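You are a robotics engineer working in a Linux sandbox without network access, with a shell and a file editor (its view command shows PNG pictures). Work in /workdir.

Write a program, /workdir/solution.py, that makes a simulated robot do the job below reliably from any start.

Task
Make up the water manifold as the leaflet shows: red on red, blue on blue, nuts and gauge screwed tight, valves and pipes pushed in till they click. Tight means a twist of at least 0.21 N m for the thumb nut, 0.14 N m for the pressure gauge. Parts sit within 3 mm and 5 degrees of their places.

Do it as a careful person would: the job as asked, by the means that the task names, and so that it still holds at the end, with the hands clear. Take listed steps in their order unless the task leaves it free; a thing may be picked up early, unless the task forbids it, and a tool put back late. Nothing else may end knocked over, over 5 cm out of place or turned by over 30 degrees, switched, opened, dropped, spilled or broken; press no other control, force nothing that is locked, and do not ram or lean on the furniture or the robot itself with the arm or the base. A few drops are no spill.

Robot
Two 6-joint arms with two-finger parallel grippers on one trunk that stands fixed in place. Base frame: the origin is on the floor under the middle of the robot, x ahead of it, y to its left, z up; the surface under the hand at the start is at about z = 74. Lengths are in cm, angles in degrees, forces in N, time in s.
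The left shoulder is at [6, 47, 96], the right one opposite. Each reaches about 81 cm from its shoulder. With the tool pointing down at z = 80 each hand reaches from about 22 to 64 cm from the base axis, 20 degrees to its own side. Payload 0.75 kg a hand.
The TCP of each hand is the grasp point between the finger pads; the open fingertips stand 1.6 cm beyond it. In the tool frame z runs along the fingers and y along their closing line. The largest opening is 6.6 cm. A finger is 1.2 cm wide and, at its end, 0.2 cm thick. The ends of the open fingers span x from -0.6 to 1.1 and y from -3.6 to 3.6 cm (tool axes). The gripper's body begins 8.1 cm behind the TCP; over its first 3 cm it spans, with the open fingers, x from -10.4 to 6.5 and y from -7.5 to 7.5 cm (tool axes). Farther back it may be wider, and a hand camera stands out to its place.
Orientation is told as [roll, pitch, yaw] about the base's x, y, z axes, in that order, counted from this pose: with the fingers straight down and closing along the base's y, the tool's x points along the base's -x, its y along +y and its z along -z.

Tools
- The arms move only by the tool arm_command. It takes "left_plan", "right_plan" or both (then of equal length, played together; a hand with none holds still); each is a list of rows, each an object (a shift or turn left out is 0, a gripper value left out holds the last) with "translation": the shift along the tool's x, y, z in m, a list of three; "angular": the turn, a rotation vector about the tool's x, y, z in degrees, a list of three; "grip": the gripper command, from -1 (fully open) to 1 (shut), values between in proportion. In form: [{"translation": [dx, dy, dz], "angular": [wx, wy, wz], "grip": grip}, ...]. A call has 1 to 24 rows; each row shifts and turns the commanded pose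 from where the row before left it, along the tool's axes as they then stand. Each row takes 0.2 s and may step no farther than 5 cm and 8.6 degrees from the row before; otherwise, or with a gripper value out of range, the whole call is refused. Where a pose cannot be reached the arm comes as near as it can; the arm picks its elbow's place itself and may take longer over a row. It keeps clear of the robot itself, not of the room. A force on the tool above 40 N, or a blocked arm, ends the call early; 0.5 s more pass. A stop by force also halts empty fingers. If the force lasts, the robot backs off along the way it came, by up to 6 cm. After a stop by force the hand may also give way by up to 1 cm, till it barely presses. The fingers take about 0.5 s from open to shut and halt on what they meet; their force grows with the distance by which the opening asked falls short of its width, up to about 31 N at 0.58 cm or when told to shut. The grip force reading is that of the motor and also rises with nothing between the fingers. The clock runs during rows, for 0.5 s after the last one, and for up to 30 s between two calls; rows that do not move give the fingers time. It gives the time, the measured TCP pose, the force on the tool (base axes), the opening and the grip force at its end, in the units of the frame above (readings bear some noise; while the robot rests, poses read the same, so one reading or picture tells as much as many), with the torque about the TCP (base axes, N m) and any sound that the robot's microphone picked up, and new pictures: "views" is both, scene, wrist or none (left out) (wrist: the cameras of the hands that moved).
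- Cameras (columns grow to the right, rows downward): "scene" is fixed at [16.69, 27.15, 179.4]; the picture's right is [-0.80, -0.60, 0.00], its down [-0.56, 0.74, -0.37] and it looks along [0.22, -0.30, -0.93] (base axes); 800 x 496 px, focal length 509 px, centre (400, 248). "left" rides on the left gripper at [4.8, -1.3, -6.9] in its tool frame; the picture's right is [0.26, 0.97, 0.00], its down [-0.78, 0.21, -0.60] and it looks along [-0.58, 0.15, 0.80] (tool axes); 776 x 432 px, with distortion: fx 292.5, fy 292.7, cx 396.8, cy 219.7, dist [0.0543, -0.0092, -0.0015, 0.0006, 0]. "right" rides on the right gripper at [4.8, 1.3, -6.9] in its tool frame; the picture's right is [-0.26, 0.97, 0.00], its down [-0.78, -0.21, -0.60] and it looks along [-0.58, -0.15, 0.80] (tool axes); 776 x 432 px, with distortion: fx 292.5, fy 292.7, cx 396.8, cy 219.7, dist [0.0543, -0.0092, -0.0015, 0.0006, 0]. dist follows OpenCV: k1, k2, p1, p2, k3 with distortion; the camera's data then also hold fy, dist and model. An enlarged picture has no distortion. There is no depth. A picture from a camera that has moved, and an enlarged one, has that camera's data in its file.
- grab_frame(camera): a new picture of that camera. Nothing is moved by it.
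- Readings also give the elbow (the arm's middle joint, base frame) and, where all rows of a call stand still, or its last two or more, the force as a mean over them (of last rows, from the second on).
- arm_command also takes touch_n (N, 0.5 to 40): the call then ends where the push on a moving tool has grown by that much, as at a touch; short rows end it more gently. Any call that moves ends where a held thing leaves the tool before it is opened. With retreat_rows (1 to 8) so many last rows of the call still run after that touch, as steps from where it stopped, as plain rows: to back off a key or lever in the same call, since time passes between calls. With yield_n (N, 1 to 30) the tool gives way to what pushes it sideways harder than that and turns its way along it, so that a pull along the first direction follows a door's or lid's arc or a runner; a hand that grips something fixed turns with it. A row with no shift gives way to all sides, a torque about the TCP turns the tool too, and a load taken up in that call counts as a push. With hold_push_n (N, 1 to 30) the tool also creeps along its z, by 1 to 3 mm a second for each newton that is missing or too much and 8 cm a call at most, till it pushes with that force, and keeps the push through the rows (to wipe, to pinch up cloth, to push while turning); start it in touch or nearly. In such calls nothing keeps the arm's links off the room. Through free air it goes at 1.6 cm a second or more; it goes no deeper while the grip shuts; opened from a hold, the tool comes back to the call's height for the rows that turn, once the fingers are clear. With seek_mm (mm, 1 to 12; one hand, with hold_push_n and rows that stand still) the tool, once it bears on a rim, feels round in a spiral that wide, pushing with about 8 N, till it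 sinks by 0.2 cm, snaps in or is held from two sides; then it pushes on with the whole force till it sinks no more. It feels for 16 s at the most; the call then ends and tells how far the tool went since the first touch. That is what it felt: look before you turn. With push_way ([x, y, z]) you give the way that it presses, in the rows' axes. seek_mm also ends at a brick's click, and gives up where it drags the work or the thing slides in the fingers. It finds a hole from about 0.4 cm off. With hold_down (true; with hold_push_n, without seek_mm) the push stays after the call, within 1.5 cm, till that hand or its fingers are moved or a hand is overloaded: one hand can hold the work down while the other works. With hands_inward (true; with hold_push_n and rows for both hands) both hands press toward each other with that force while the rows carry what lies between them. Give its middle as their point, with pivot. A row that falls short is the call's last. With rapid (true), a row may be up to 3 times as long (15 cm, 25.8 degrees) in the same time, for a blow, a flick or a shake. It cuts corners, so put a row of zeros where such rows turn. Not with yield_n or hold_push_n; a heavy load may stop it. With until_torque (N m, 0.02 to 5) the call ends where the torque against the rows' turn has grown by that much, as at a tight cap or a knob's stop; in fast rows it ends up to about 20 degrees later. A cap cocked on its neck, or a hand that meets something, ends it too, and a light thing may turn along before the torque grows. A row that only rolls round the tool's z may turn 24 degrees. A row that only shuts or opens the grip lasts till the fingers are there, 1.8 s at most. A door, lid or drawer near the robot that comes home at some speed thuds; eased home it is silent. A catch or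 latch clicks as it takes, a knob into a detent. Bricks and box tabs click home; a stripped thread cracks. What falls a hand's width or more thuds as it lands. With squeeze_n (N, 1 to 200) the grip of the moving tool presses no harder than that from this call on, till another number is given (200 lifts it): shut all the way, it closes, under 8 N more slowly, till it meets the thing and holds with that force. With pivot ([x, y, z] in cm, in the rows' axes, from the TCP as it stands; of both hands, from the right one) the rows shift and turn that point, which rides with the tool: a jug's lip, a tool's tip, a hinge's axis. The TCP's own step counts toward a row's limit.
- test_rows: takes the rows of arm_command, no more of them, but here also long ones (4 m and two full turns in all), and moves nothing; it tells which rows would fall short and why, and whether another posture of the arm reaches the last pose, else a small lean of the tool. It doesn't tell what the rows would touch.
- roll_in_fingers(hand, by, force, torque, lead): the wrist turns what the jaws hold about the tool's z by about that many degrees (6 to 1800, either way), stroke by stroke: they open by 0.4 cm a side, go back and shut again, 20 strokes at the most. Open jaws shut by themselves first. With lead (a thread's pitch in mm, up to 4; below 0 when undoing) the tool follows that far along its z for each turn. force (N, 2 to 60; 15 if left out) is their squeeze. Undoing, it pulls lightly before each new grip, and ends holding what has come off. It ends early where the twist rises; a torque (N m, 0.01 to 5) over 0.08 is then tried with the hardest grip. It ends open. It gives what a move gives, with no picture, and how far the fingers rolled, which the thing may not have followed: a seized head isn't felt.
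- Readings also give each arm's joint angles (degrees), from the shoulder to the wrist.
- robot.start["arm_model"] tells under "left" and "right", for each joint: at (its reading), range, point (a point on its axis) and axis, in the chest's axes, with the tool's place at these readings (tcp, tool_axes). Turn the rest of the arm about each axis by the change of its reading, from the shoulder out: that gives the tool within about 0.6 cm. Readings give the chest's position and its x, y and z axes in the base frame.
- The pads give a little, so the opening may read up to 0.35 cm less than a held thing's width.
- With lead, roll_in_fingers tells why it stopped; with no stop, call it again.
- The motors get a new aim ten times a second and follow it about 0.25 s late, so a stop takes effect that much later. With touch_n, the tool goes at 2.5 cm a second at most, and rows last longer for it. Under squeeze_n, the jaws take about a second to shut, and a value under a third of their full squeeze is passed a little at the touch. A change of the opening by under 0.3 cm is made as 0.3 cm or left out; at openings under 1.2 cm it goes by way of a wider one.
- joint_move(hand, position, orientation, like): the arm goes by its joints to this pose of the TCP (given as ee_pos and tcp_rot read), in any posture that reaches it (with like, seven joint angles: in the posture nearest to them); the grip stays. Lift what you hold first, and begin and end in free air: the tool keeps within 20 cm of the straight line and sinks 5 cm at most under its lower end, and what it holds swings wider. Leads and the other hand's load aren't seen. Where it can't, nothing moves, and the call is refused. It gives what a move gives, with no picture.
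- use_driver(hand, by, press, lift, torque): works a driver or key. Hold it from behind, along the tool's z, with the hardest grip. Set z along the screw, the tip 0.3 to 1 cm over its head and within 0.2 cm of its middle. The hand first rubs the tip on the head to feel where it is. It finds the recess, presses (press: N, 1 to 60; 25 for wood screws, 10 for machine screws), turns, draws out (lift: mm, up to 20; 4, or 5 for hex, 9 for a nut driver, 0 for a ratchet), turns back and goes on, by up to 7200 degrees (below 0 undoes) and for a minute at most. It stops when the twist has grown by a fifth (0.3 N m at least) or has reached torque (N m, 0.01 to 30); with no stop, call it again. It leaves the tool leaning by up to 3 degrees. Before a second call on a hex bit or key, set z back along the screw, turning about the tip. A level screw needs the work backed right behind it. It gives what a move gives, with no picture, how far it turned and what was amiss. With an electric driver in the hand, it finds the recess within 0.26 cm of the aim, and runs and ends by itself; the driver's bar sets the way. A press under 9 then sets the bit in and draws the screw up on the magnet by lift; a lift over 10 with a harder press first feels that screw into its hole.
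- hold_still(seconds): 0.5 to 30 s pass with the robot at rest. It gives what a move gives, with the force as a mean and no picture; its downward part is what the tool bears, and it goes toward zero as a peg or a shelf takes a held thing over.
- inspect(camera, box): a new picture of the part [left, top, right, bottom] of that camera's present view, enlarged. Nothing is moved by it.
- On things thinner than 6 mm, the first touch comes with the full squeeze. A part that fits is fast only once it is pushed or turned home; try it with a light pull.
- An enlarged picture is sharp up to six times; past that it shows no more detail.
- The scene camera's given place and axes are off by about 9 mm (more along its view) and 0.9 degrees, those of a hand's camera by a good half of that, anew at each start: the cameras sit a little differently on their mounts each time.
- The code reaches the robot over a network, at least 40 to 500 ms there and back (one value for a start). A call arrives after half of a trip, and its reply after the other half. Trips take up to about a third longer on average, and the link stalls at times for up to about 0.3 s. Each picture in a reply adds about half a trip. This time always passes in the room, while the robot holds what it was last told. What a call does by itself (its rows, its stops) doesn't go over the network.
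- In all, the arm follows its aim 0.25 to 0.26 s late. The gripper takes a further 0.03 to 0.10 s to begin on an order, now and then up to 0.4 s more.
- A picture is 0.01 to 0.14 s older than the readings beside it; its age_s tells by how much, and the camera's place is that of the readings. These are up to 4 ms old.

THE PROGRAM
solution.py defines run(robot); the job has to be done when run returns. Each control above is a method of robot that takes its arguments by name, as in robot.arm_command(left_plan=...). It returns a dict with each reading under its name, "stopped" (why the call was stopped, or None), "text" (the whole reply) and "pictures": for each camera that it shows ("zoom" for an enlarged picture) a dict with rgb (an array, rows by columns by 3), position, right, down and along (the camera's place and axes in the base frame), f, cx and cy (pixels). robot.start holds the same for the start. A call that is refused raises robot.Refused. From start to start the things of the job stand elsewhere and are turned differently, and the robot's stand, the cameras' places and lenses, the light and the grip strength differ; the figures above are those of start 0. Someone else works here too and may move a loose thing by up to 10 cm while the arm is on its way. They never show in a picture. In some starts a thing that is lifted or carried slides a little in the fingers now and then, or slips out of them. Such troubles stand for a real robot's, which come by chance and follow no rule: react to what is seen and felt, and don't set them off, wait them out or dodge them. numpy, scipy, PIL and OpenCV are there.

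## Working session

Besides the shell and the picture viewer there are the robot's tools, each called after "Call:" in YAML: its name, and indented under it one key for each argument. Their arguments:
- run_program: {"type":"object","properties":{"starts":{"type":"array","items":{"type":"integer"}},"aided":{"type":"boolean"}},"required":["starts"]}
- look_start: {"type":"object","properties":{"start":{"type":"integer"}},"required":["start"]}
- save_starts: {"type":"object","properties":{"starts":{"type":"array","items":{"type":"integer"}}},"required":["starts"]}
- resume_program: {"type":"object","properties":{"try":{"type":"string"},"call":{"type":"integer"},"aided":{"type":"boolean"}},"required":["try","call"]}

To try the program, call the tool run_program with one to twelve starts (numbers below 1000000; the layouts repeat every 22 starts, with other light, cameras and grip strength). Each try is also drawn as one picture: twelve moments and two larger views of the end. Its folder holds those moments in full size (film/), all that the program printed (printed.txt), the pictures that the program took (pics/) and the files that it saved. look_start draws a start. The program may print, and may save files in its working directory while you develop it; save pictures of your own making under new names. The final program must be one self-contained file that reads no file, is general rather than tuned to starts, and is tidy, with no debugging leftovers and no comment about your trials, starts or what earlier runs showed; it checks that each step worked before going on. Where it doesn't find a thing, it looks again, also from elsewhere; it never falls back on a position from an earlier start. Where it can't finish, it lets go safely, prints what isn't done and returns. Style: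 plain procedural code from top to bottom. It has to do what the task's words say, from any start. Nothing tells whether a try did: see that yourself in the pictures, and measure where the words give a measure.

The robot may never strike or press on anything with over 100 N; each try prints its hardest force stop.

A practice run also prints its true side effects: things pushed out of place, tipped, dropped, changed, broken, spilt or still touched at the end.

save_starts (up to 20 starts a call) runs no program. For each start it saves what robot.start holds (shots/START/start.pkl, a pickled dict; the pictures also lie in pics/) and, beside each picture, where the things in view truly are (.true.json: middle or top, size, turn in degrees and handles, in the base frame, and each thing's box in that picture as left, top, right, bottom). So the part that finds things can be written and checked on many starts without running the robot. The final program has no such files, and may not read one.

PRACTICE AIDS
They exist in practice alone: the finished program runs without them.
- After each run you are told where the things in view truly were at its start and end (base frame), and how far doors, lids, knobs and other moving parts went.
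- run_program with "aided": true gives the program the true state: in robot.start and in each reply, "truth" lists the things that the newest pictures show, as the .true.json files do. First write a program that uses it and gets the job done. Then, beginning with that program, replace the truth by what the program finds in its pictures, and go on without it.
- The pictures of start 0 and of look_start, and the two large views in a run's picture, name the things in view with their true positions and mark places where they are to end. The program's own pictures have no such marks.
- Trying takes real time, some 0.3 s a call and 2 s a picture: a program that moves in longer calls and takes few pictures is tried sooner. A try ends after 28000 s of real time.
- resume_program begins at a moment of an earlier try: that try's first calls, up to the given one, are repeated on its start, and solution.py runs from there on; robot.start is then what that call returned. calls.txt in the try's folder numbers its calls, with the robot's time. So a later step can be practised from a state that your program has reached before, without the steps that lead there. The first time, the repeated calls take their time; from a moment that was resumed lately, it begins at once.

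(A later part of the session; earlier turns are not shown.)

View /workdir/runs/002_start0/leaf.png

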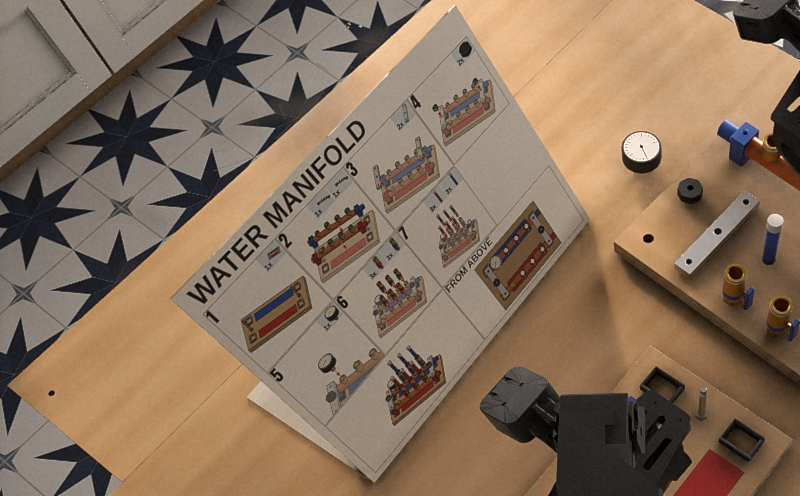

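View /workdir/runs/002_start0/film.png

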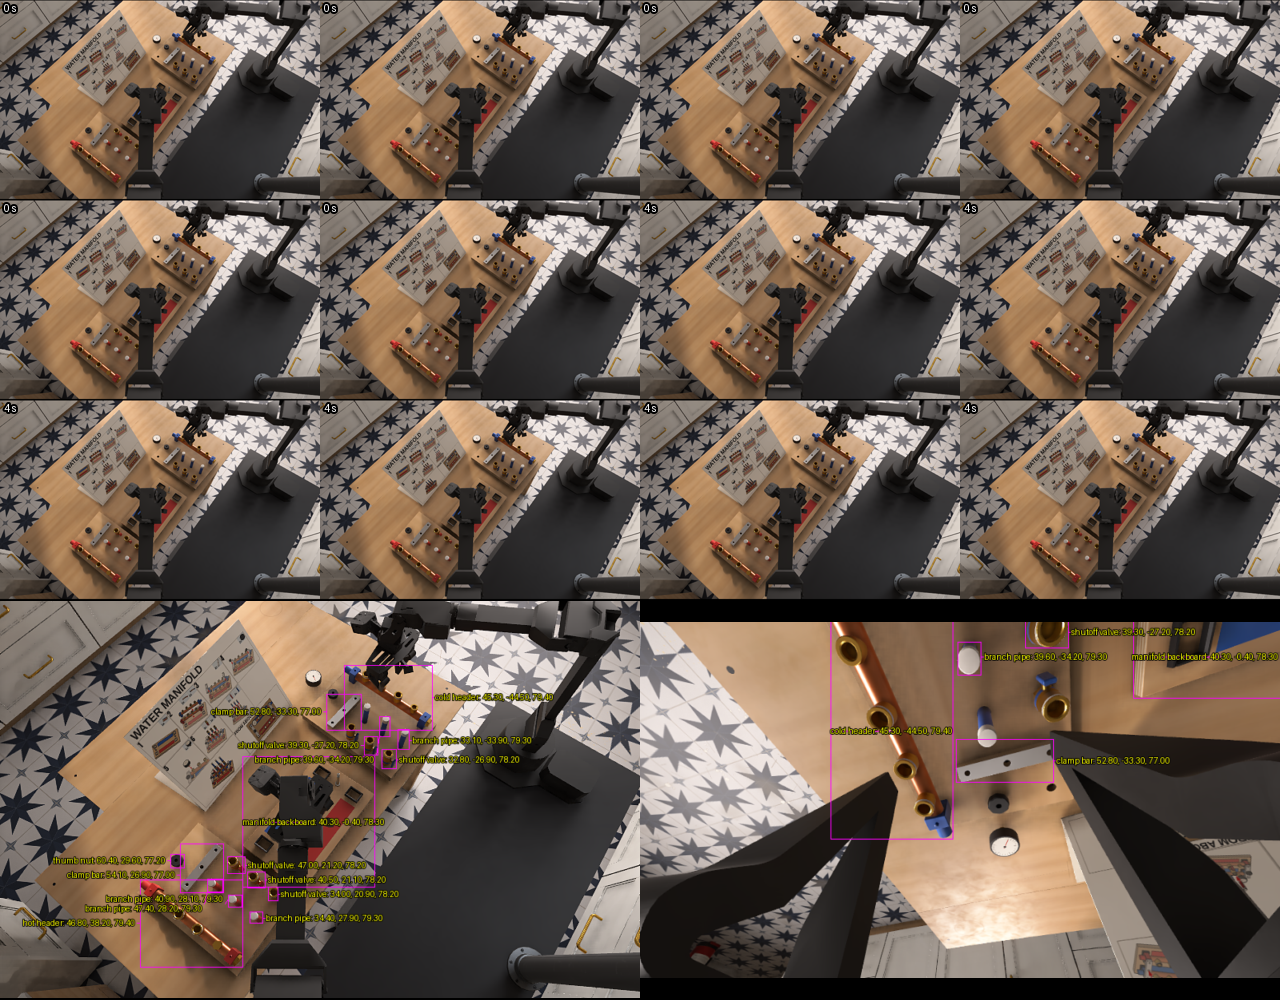

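View /workdir/view/scenes0.png

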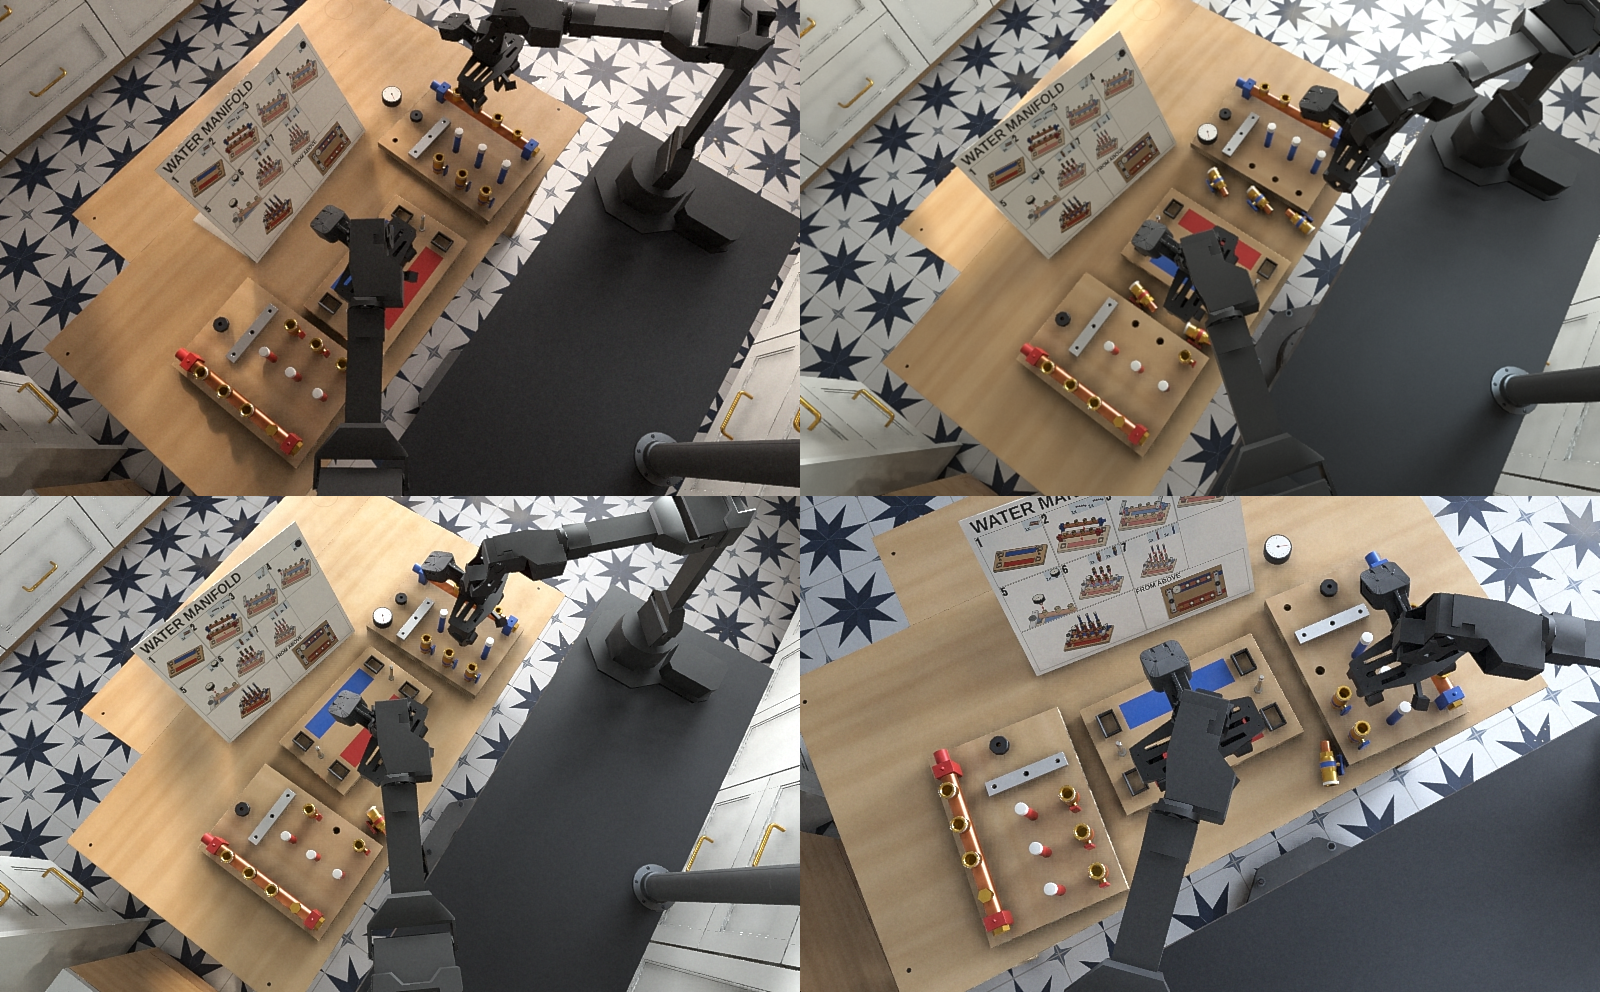

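View /workdir/view/scenes1.png

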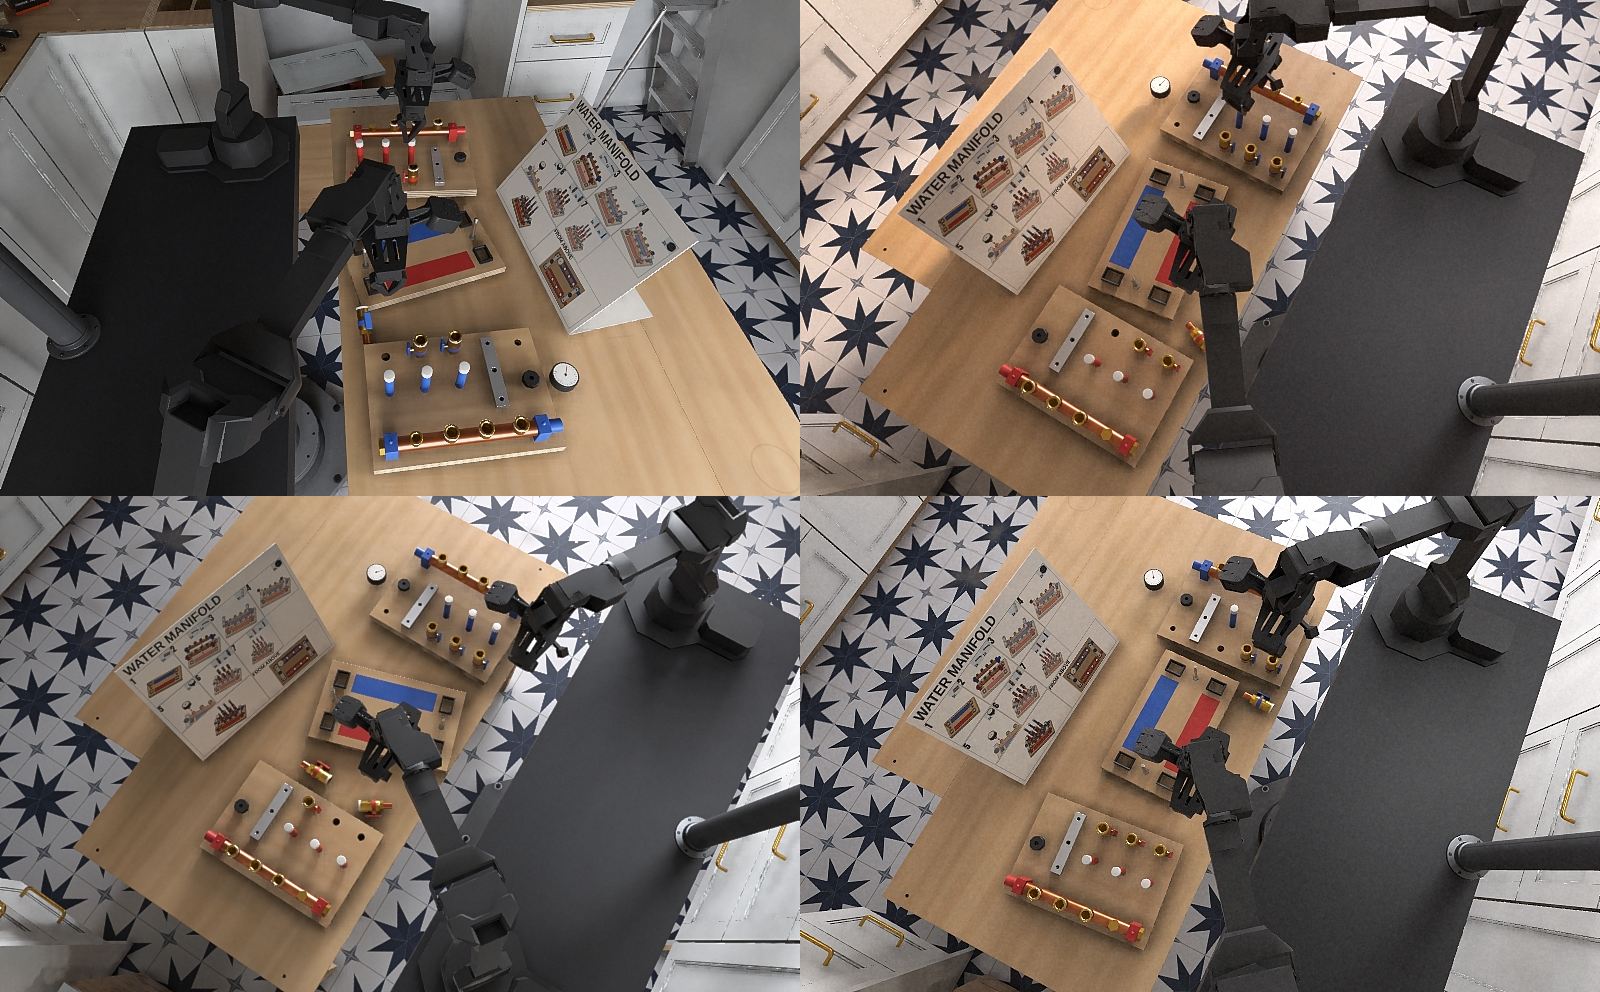

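View /workdir/view/scenes2.png

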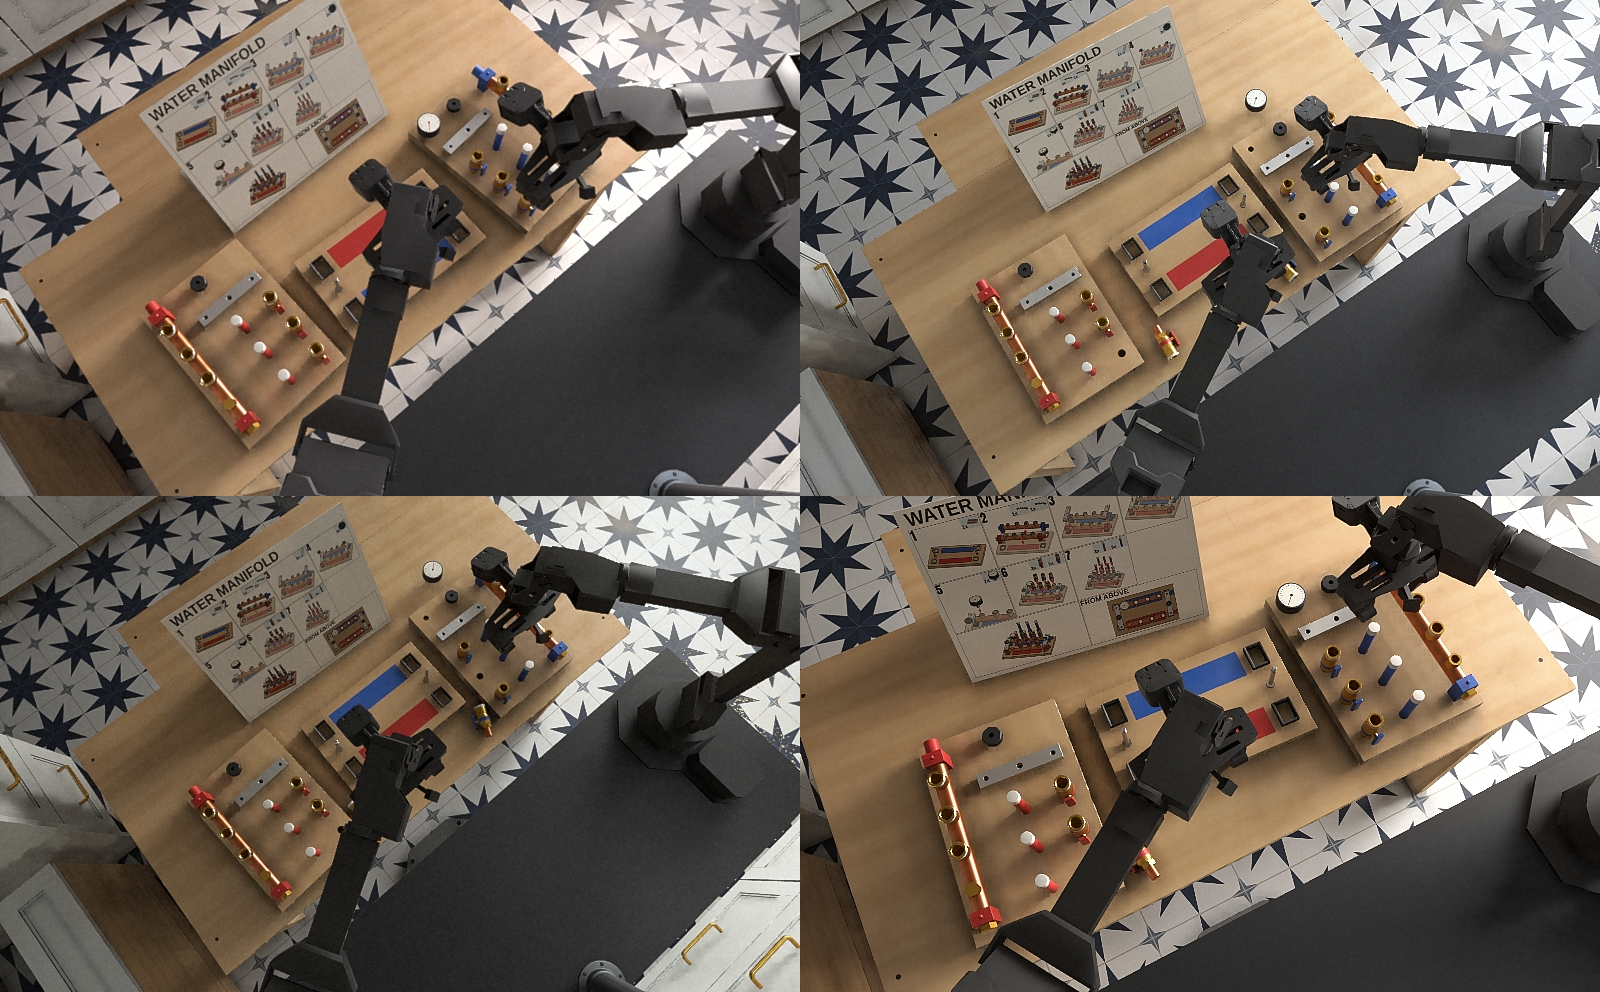

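View /workdir/view/scenes3.png

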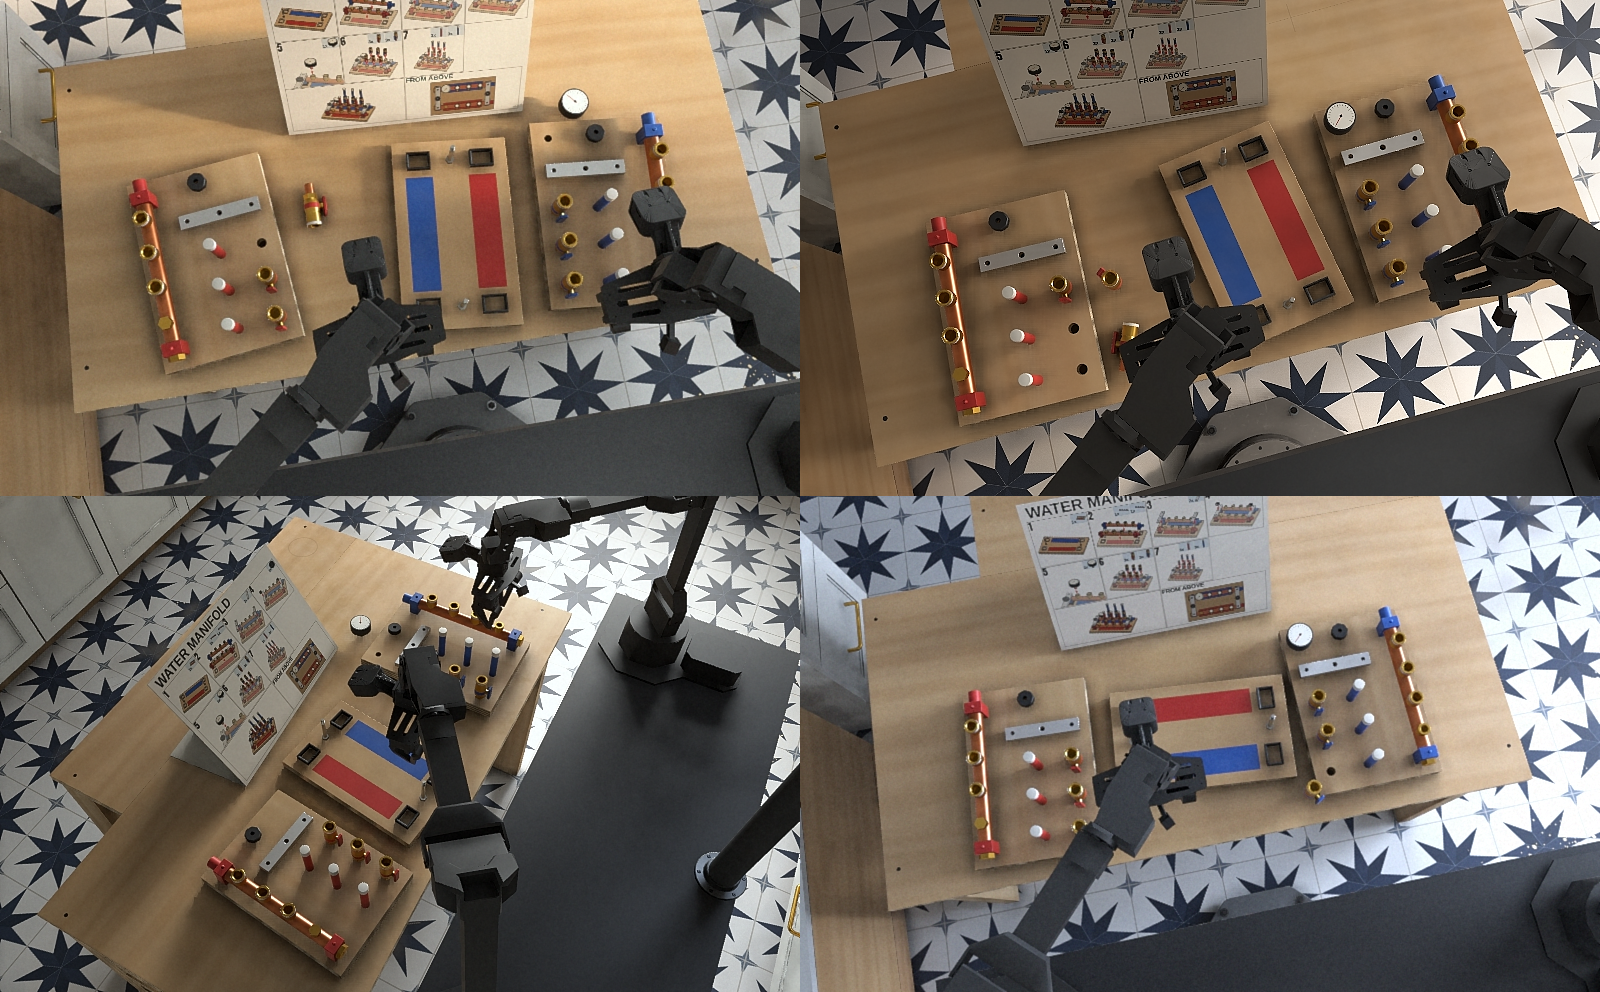

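View /workdir/view/scenes4.png

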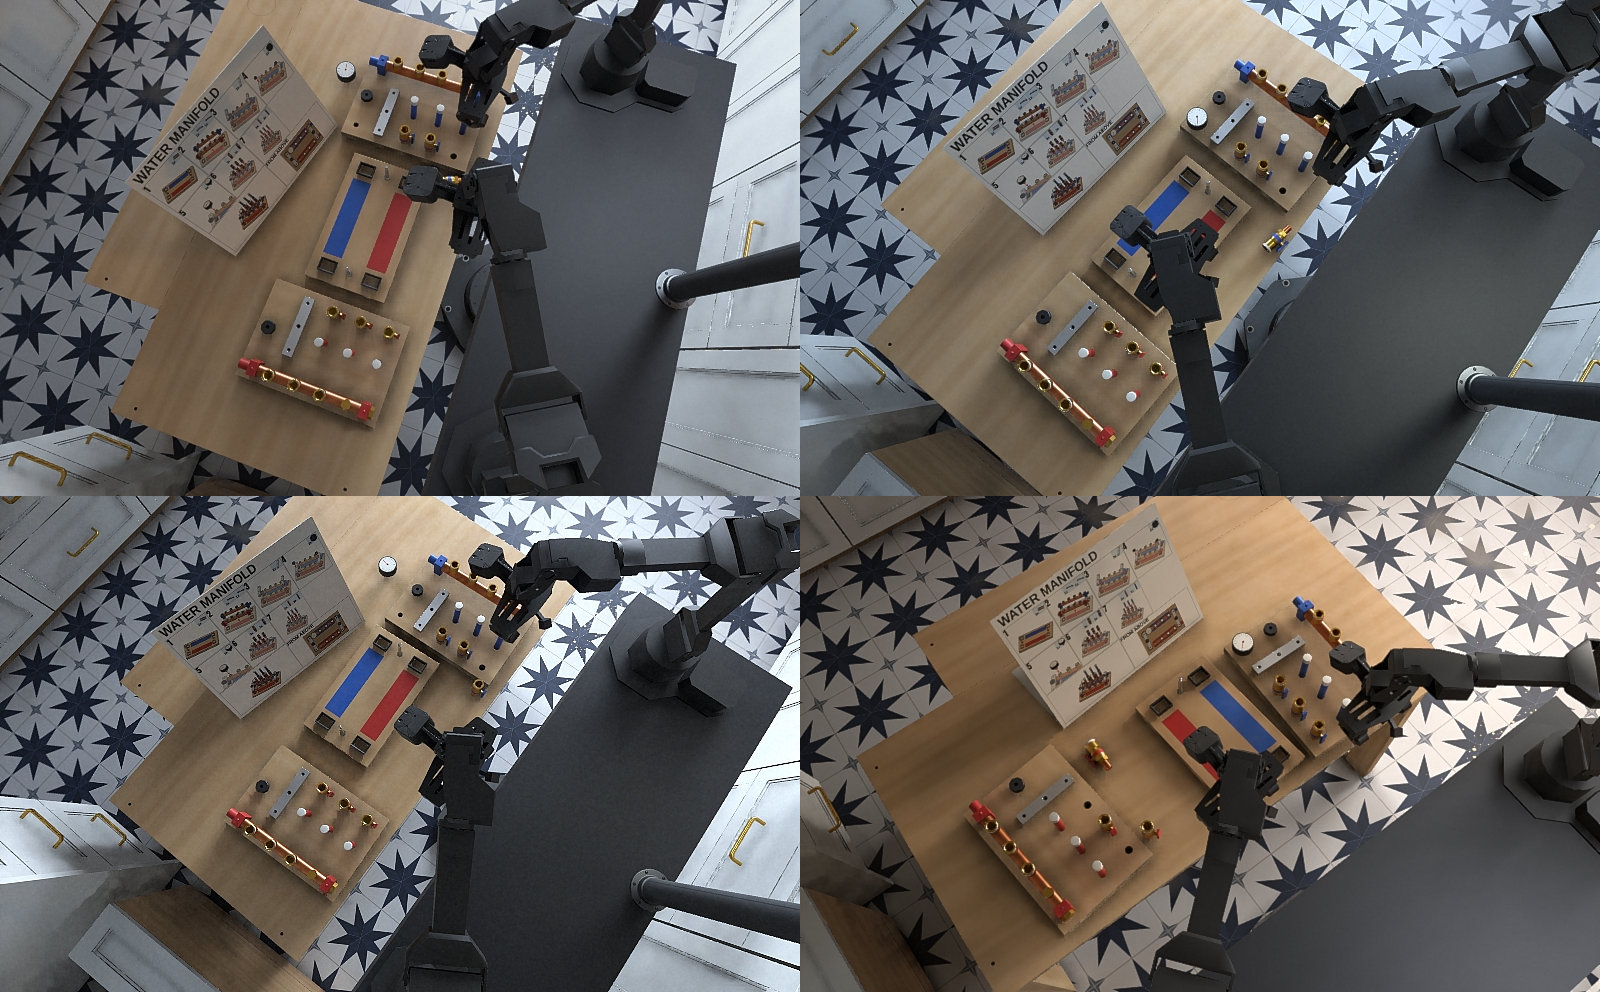

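```bash
cd /workdir; cat > tab.py <<'EOF'
import json,glob,pickle,numpy as np
for s in range(20):
    things={}
    for c in ('scene','left','right'):
        for t in json.load(open(f'shots/{s}/pics/000_{c}.true.json'))['things']:
            things[(t['name'],tuple(t['centre']))]=t
    st=pickle.load(open(f'shots/{s}/start.pkl','rb'))
    p=st['pictures']['scene']
    print('== start',s,'cam',p['position'],p['f'],'L',st['left_ee_pos'],st['left_tcp_rot'],'R',st['right_ee_pos'],st['right_tcp_rot'])
    out=[]
    for k,t in things.items():
        if t['name'] in('manifold backboard','hot header','cold header') or (t['name']=='shutoff valve' and (t['tilt']>0 or abs(t['foot_top_z'][0]-things_z-0.4)>0.15)) or t['name'] not in ('shutoff valve','branch pipe','clamp bar','thumb nut'):
            if t['name']=='manifold backboard': things_z=t['foot_top_z'][0]
            out.append(f"{t['name'].split()[-1][:5]} {t['centre']} y{t['yaw']:.0f}"+(f" t{t['tilt']}" if t['tilt'] else '')+(f" sz{t['size']}" if t['name'] not in ('manifold backboard','hot header','cold header','shutoff valve') else ''))
    print('   ','; '.join(out))
EOF
python3 tab.py
```

```text
== start 0 cam [ 16.69  27.15 179.4 ] 508.7 L [34.65, 7.07, 99.54] [0.6, 0.5, 0.0] R [41.97, -34.77, 99.39] [-0.3, 0.6, 0.1]
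    backb [40.3, -0.4, 78.3] y-89; heade [46.8, 38.2, 79.4] y1; heade [45.3, -44.5, 79.4] y-3
== start 1 cam [ 26.34  37.5  175.96] 467.5 L [36.72, 19.94, 100.16] [0.4, 0.7, 0.0] R [27.46, -9.32, 105.85] [-0.6, 0.4, 0.1]
    backb [43.9, 8.6, 78.3] y0; heade [47.8, 46.5, 79.4] y-1; heade [47.2, -34.0, 79.4] y0; valve [50.2, 24.2, 75.2] y75 t90; valve [34.9, 24.2, 75.1] y95 t90; valve [41.3, -10.1, 75.1] y73 t90; valve [30.7, -11.8, 75.2] y-100 t90
== start 2 cam [ 22.19  29.33 178.94] 464.1 L [33.97, 10.03, 99.71] [0.7, 0.5, -0.1] R [36.95, -19.62, 100.73] [-0.6, 0.5, 0.0]
    backb [51.4, 1.3, 78.3] y-95; heade [46.0, 42.8, 79.4] y-1; heade [46.8, -39.4, 79.4] y-2; valve [32.9, 19.5, 75.1] y71 t90
== start 3 cam [ 20.16  27.94 182.55] 655.1 L [36.41, 20.55, 103.66] [0.5, 0.5, -0.1] R [34.56, -7.68, 101.69] [-0.7, 0.5, 0.0]
    backb [48.6, 15.4, 78.3] y-91; heade [46.4, 55.8, 79.4] y-4; heade [45.1, -25.6, 79.4] y-3
== start 4 cam [ 30.75 -46.99 161.53] 475.6 L [43.03, 29.76, 101.44] [0.2, 0.7, 0.0] R [35.21, -3.04, 98.53] [-0.7, 0.5, 0.1]
    backb [44.8, 17.7, 78.3] y12; heade [46.9, 56.3, 79.4] y-4; heade [47.2, -24.0, 79.4] y0; valve [31.2, 0.3, 76.4] y10 t71
== start 5 cam [ 22.94  26.27 179.59] 499.8 L [34.9, 5.87, 99.55] [0.8, 0.6, -0.1] R [41.93, -26.99, 101.32] [-0.4, 0.6, 0.1]
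    backb [49.7, -2.4, 78.3] y-84; heade [46.8, 38.0, 79.4] y-1; heade [46.2, -45.1, 79.4] y-2; valve [31.0, 12.7, 75.1] y-111 t90
== start 6 cam [ 22.41  49.81 212.37] 625.4 L [40.39, 22.38, 98.52] [0.5, 0.6, -0.1] R [27.83, -8.04, 105.69] [-0.6, 0.2, 0.0]
    backb [50.0, 8.2, 78.3] y-163; heade [52.3, 52.9, 79.4] y0; heade [50.8, -30.9, 79.4] y-1; valve [56.7, 28.0, 75.1] y-91 t90; valve [40.7, 28.6, 75.1] y122 t90
== start 7 cam [ 26.47  26.67 184.  ] 477.5 L [33.33, 11.93, 98.12] [0.6, 0.5, -0.1] R [31.58, -16.01, 107.7] [-0.5, 0.4, 0.0]
    backb [47.7, -1.4, 78.3] y-91; heade [47.7, 43.8, 79.4] y5; heade [45.1, -40.6, 79.4] y0
== start 8 cam [ 12.08  29.31 182.9 ] 580.5 L [33.94, 10.23, 101.72] [0.6, 0.5, -0.1] R [26.74, -11.15, 107.59] [-0.5, 0.4, 0.0]
    backb [43.2, 6.5, 78.3] y90; heade [47.1, 47.5, 79.4] y4; heade [47.5, -35.0, 79.4] y6
== start 9 cam [  9.25  30.41 216.75] 681.4 L [27.82, 8.32, 106.99] [0.6, 0.3, 0.0] R [36.9, -19.6, 100.46] [-0.3, 0.6, 0.0]
    backb [47.9, 4.3, 78.3] y-89; heade [48.7, 47.8, 79.4] y-1; heade [44.6, -34.7, 79.4] y0; valve [32.7, 21.9, 75.1] y-93 t90; valve [32.2, -8.1, 75.1] y-81 t90
== start 10 cam [ 18.94  15.24 181.11] 481.7 L [28.42, 5.8, 104.73] [0.8, 0.5, 0.0] R [37.25, -26.82, 102.09] [-0.5, 0.5, 0.1]
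    backb [48.0, -4.0, 78.3] y-90; heade [45.1, 37.5, 79.4] y4; heade [46.6, -44.1, 79.4] y-1; valve [33.2, 14.4, 75.1] y95 t90; valve [32.2, -20.2, 75.1] y66 t90
== start 11 cam [ 13.55  13.82 180.51] 681.4 L [35.17, 3.35, 95.45] [0.9, 0.6, 0.0] R [45.34, -29.9, 98.04] [-0.1, 0.8, 0.0]
    backb [49.6, -4.4, 78.3] y-93; heade [47.7, 37.1, 79.4] y-4; heade [47.2, -44.0, 79.4] y0; valve [32.5, 14.5, 75.1] y98 t90
== start 12 cam [ 26.3   14.88 187.01] 668.3 L [32.34, 14.53, 99.99] [0.6, 0.4, 0.0] R [31.07, -16.98, 106.21] [-0.5, 0.3, 0.1]
    backb [50.8, -0.6, 78.3] y-5; heade [51.6, 49.0, 79.4] y7; heade [49.9, -35.4, 79.4] y-5; valve [59.5, 22.4, 75.1] y-90 t90
== start 13 cam [ 30.62   8.55 184.85] 681.4 L [34.29, 8.97, 101.59] [0.7, 0.4, -0.1] R [34.41, -23.74, 106.7] [-0.4, 0.6, 0.1]
    backb [51.5, -5.2, 78.3] y8; heade [50.4, 43.2, 79.4] y-1; heade [52.7, -40.7, 79.4] y1; valve [39.2, 19.5, 75.1] y68 t90; valve [49.7, 18.9, 77.8] y130
== start 14 cam [  6.46  68.23 195.52] 681.4 L [33.65, 11.08, 103.16] [0.8, 0.5, 0.0] R [34.83, -23.15, 102.48] [-0.4, 0.3, 0.0]
    backb [47.3, 4.6, 78.3] y172; heade [47.6, 40.0, 79.4] y-6; heade [47.8, -39.9, 79.4] y0
== start 15 cam [ 17.99  17.29 200.42] 681.4 L [36.85, 19.81, 99.97] [0.6, 0.5, 0.0] R [42.31, -75.67, 95.38] [0.5, 0.7, 0.0]
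    backb [51.3, 9.8, 78.3] y85; heade [51.3, 50.4, 79.4] y-3; heade [52.2, -29.0, 79.4] y0; valve [36.0, -7.6, 77.8] y-64
== start 16 cam [ 32.21  32.67 181.11] 448.9 L [27.64, 9.04, 107.17] [0.8, 0.4, 0.0] R [32.6, -13.88, 105.16] [-0.7, 0.5, 0.0]
    backb [48.4, 6.6, 78.3] y-91; heade [48.0, 46.2, 79.4] y-1; heade [47.2, -34.0, 79.4] y0; valve [33.0, -10.3, 75.1] y112 t90
== start 17 cam [ 26.01  28.51 184.22] 496.3 L [36.83, 19.84, 104.23] [0.5, 0.5, -0.1] R [27.04, -10.54, 107.66] [-0.6, 0.3, 0.1]
    backb [48.8, 10.8, 78.3] y-93; heade [46.0, 52.4, 79.4] y-3; heade [46.2, -30.3, 79.4] y-3; valve [28.3, -3.1, 75.1] y169 t90
== start 18 cam [ 29.2   22.95 181.78] 432.8 L [27.8, 8.23, 107.16] [0.6, 0.4, -0.1] R [36.02, -21.31, 106.26] [-0.3, 0.5, 0.1]
    backb [57.0, -0.5, 78.3] y-87; heade [49.5, 43.0, 79.4] y3; heade [51.7, -39.7, 79.4] y2; valve [35.5, -16.8, 77.8] y-92
== start 19 cam [ 11.02  37.21 212.63] 681.4 L [33.12, 12.66, 103.72] [0.7, 0.5, 0.0] R [32.32, -14.53, 102.72] [-0.6, 0.3, 0.0]
    backb [55.4, -0.4, 78.3] y-175; heade [55.8, 48.4, 79.4] y7; heade [54.8, -33.6, 79.4] y-1; valve [45.3, 24.4, 77.8] y-53; valve [66.3, 24.1, 75.1] y91 t90
```

```bash
cd /workdir; cat > solution.py <<'EOF'
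import numpy as np
from PIL import Image
def run(robot):
    def z(name, box, cam='scene'):
        r = robot.inspect(camera=cam, box=box)
        p = r['pictures']['zoom']
        Image.fromarray(p['rgb']).save(name + '.png')
    z('l1', [160, 0, 293, 82])
    z('l2', [270, 0, 403, 82])
    z('l3', [130, 65, 263, 147])
    z('l4', [145, 110, 278, 192])
    z('l5', [270, 80, 403, 162])
    z('l6', [95, 15, 228, 97])
    z('l7', [200, 50, 333, 132])
EOF
```

```text
(no output)
```

Call:
run_program:
  starts: [11]
  aided: true

```text
start 11: the program ran to its end; ended at 3 s after 7 calls; force stops 0; side effects: none; picture: runs/003_start11/film.png
truly, at the start (base frame, cm): manifold backboard middle [49.6, -4.4, 78.3], turned -93.0 degrees; hot header middle [47.7, 37.1, 79.4], turned -4.0 degrees; clamp bar middle [53.9, 25.1, 77.0], turned -4.0 degrees; cold header middle [47.2, -44.0, 79.4], turned 0.0 degrees; clamp bar middle [54.2, -32.5, 77.0], turned 0.0 degrees; shutoff valve middle [32.5, 14.5, 75.1], turned 98.0 degrees; branch pipe middle [34.3, 28.0, 79.3], turned -94.0 degrees; shutoff valve middle [39.8, 20.6, 78.2], turned -94.0 degrees; branch pipe middle [40.8, 27.5, 79.3], turned -94.0 degrees; shutoff valve middle [46.2, 20.1, 78.2], turned -94.0 degrees; branch pipe middle [47.3, 27.1, 79.3], turned -94.0 degrees; thumb nut middle [60.4, 27.2, 77.2], turned -94.0 degrees; shutoff valve middle [33.9, -27.0, 78.2], turned -90.0 degrees; branch pipe middle [34.5, -34.0, 79.3], turned -90.0 degrees; shutoff valve middle [40.4, -27.0, 78.2], turned -90.0 degrees; branch pipe middle [41.0, -34.0, 79.3], turned -90.0 degrees
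truly, at the end (base frame, cm): manifold backboard middle [49.6, -4.4, 78.3], turned -93.0 degrees; hot header middle [47.7, 37.1, 79.4], turned -4.0 degrees; clamp bar middle [53.9, 25.1, 77.0], turned -4.0 degrees; cold header middle [47.2, -44.0, 79.4], turned 0.0 degrees; clamp bar middle [54.2, -32.5, 77.0], turned 0.0 degrees; shutoff valve middle [32.5, 14.5, 75.1], turned 98.0 degrees; branch pipe middle [34.3, 28.0, 79.3], turned -94.0 degrees; shutoff valve middle [39.8, 20.6, 78.2], turned -94.0 degrees; branch pipe middle [40.8, 27.5, 79.3], turned -94.0 degrees; shutoff valve middle [46.2, 20.1, 78.2], turned -94.0 degrees; branch pipe middle [47.3, 27.1, 79.3], turned -94.0 degrees; thumb nut middle [60.4, 27.2, 77.2], turned -94.0 degrees; shutoff valve middle [33.9, -27.0, 78.2], turned -90.0 degrees; branch pipe middle [34.5, -34.0, 79.3], turned -90.0 degrees; shutoff valve middle [40.4, -27.0, 78.2], turned -90.0 degrees; branch pipe middle [41.0, -34.0, 79.3], turned -90.0 degrees
```

```bash
cd /workdir; python3 -c "
from PIL import Image
im=Image.new('RGB',(1600,992))
for i,n in enumerate(['l6','l1','l3','l5']):
    im.paste(Image.open(f'runs/003_start11/{n}.png'),((i%2)*800,(i//2)*496))
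im.save('view/a.png')
"
```

```text
(no output)
```

View /workdir/view/a.png

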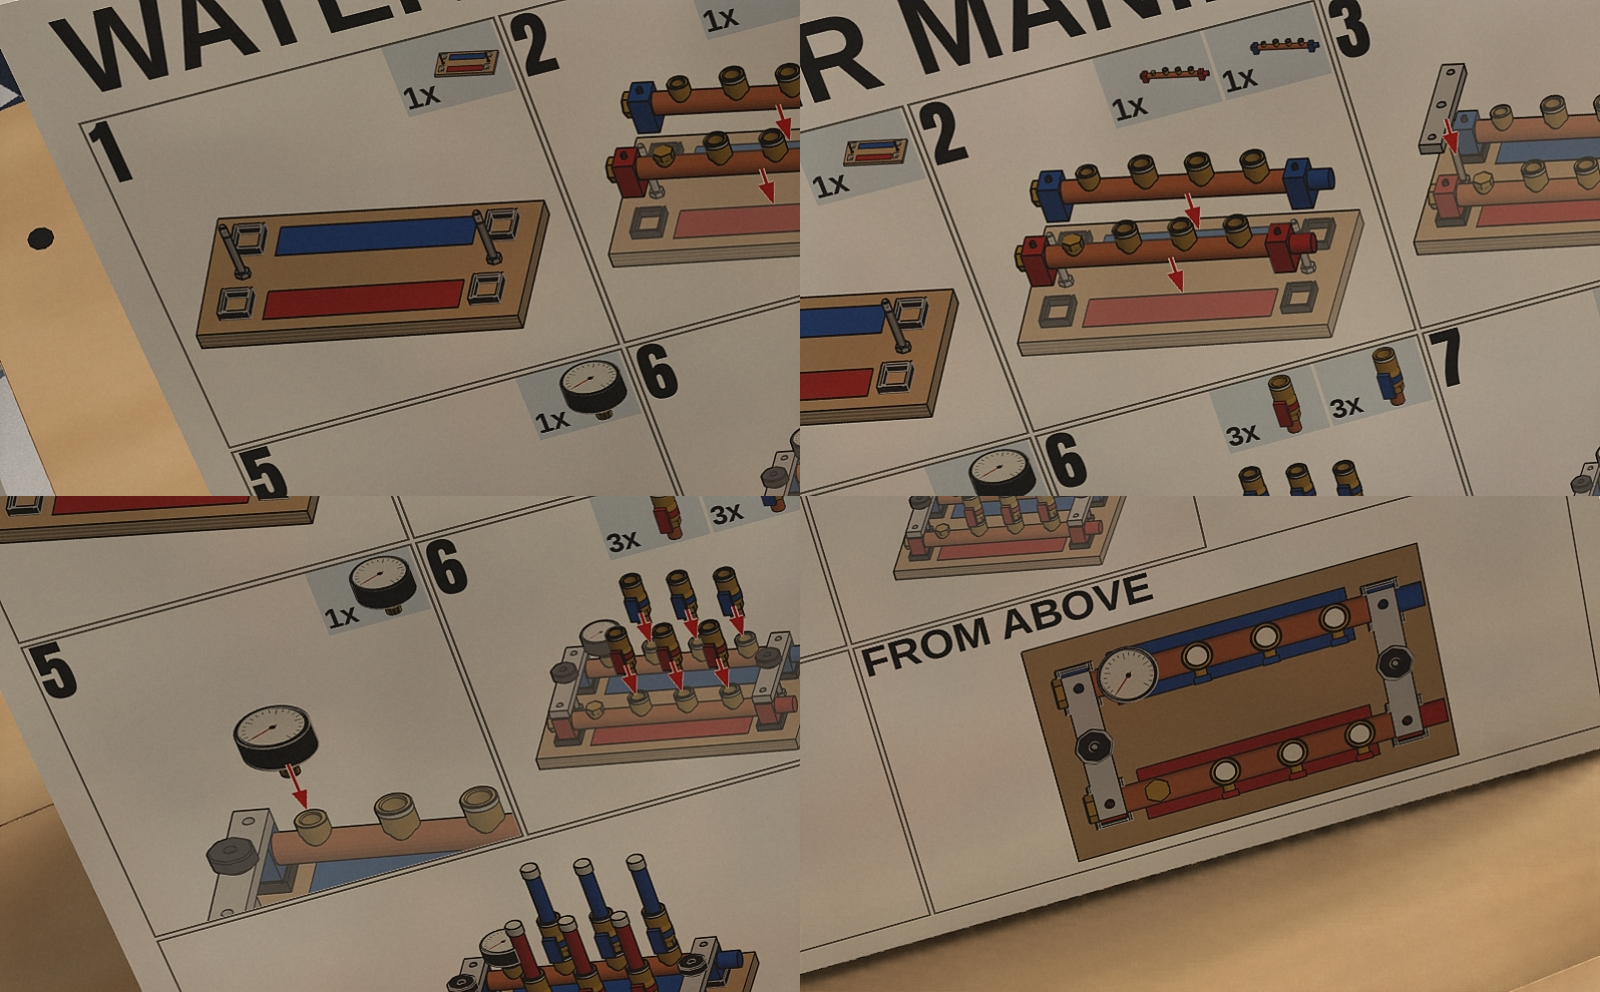

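```bash
cd /workdir; python3 -c "
from PIL import Image
im=Image.new('RGB',(1600,992))
for i,n in enumerate(['l2','l4','l7']):
    im.paste(Image.open(f'runs/003_start11/{n}.png'),((i%2)*800,(i//2)*496))
im.paste(Image.open('runs/002_start0/trayR.png'),(800,496))
im.save('view/a.png')
"
```

```text
(no output)
```

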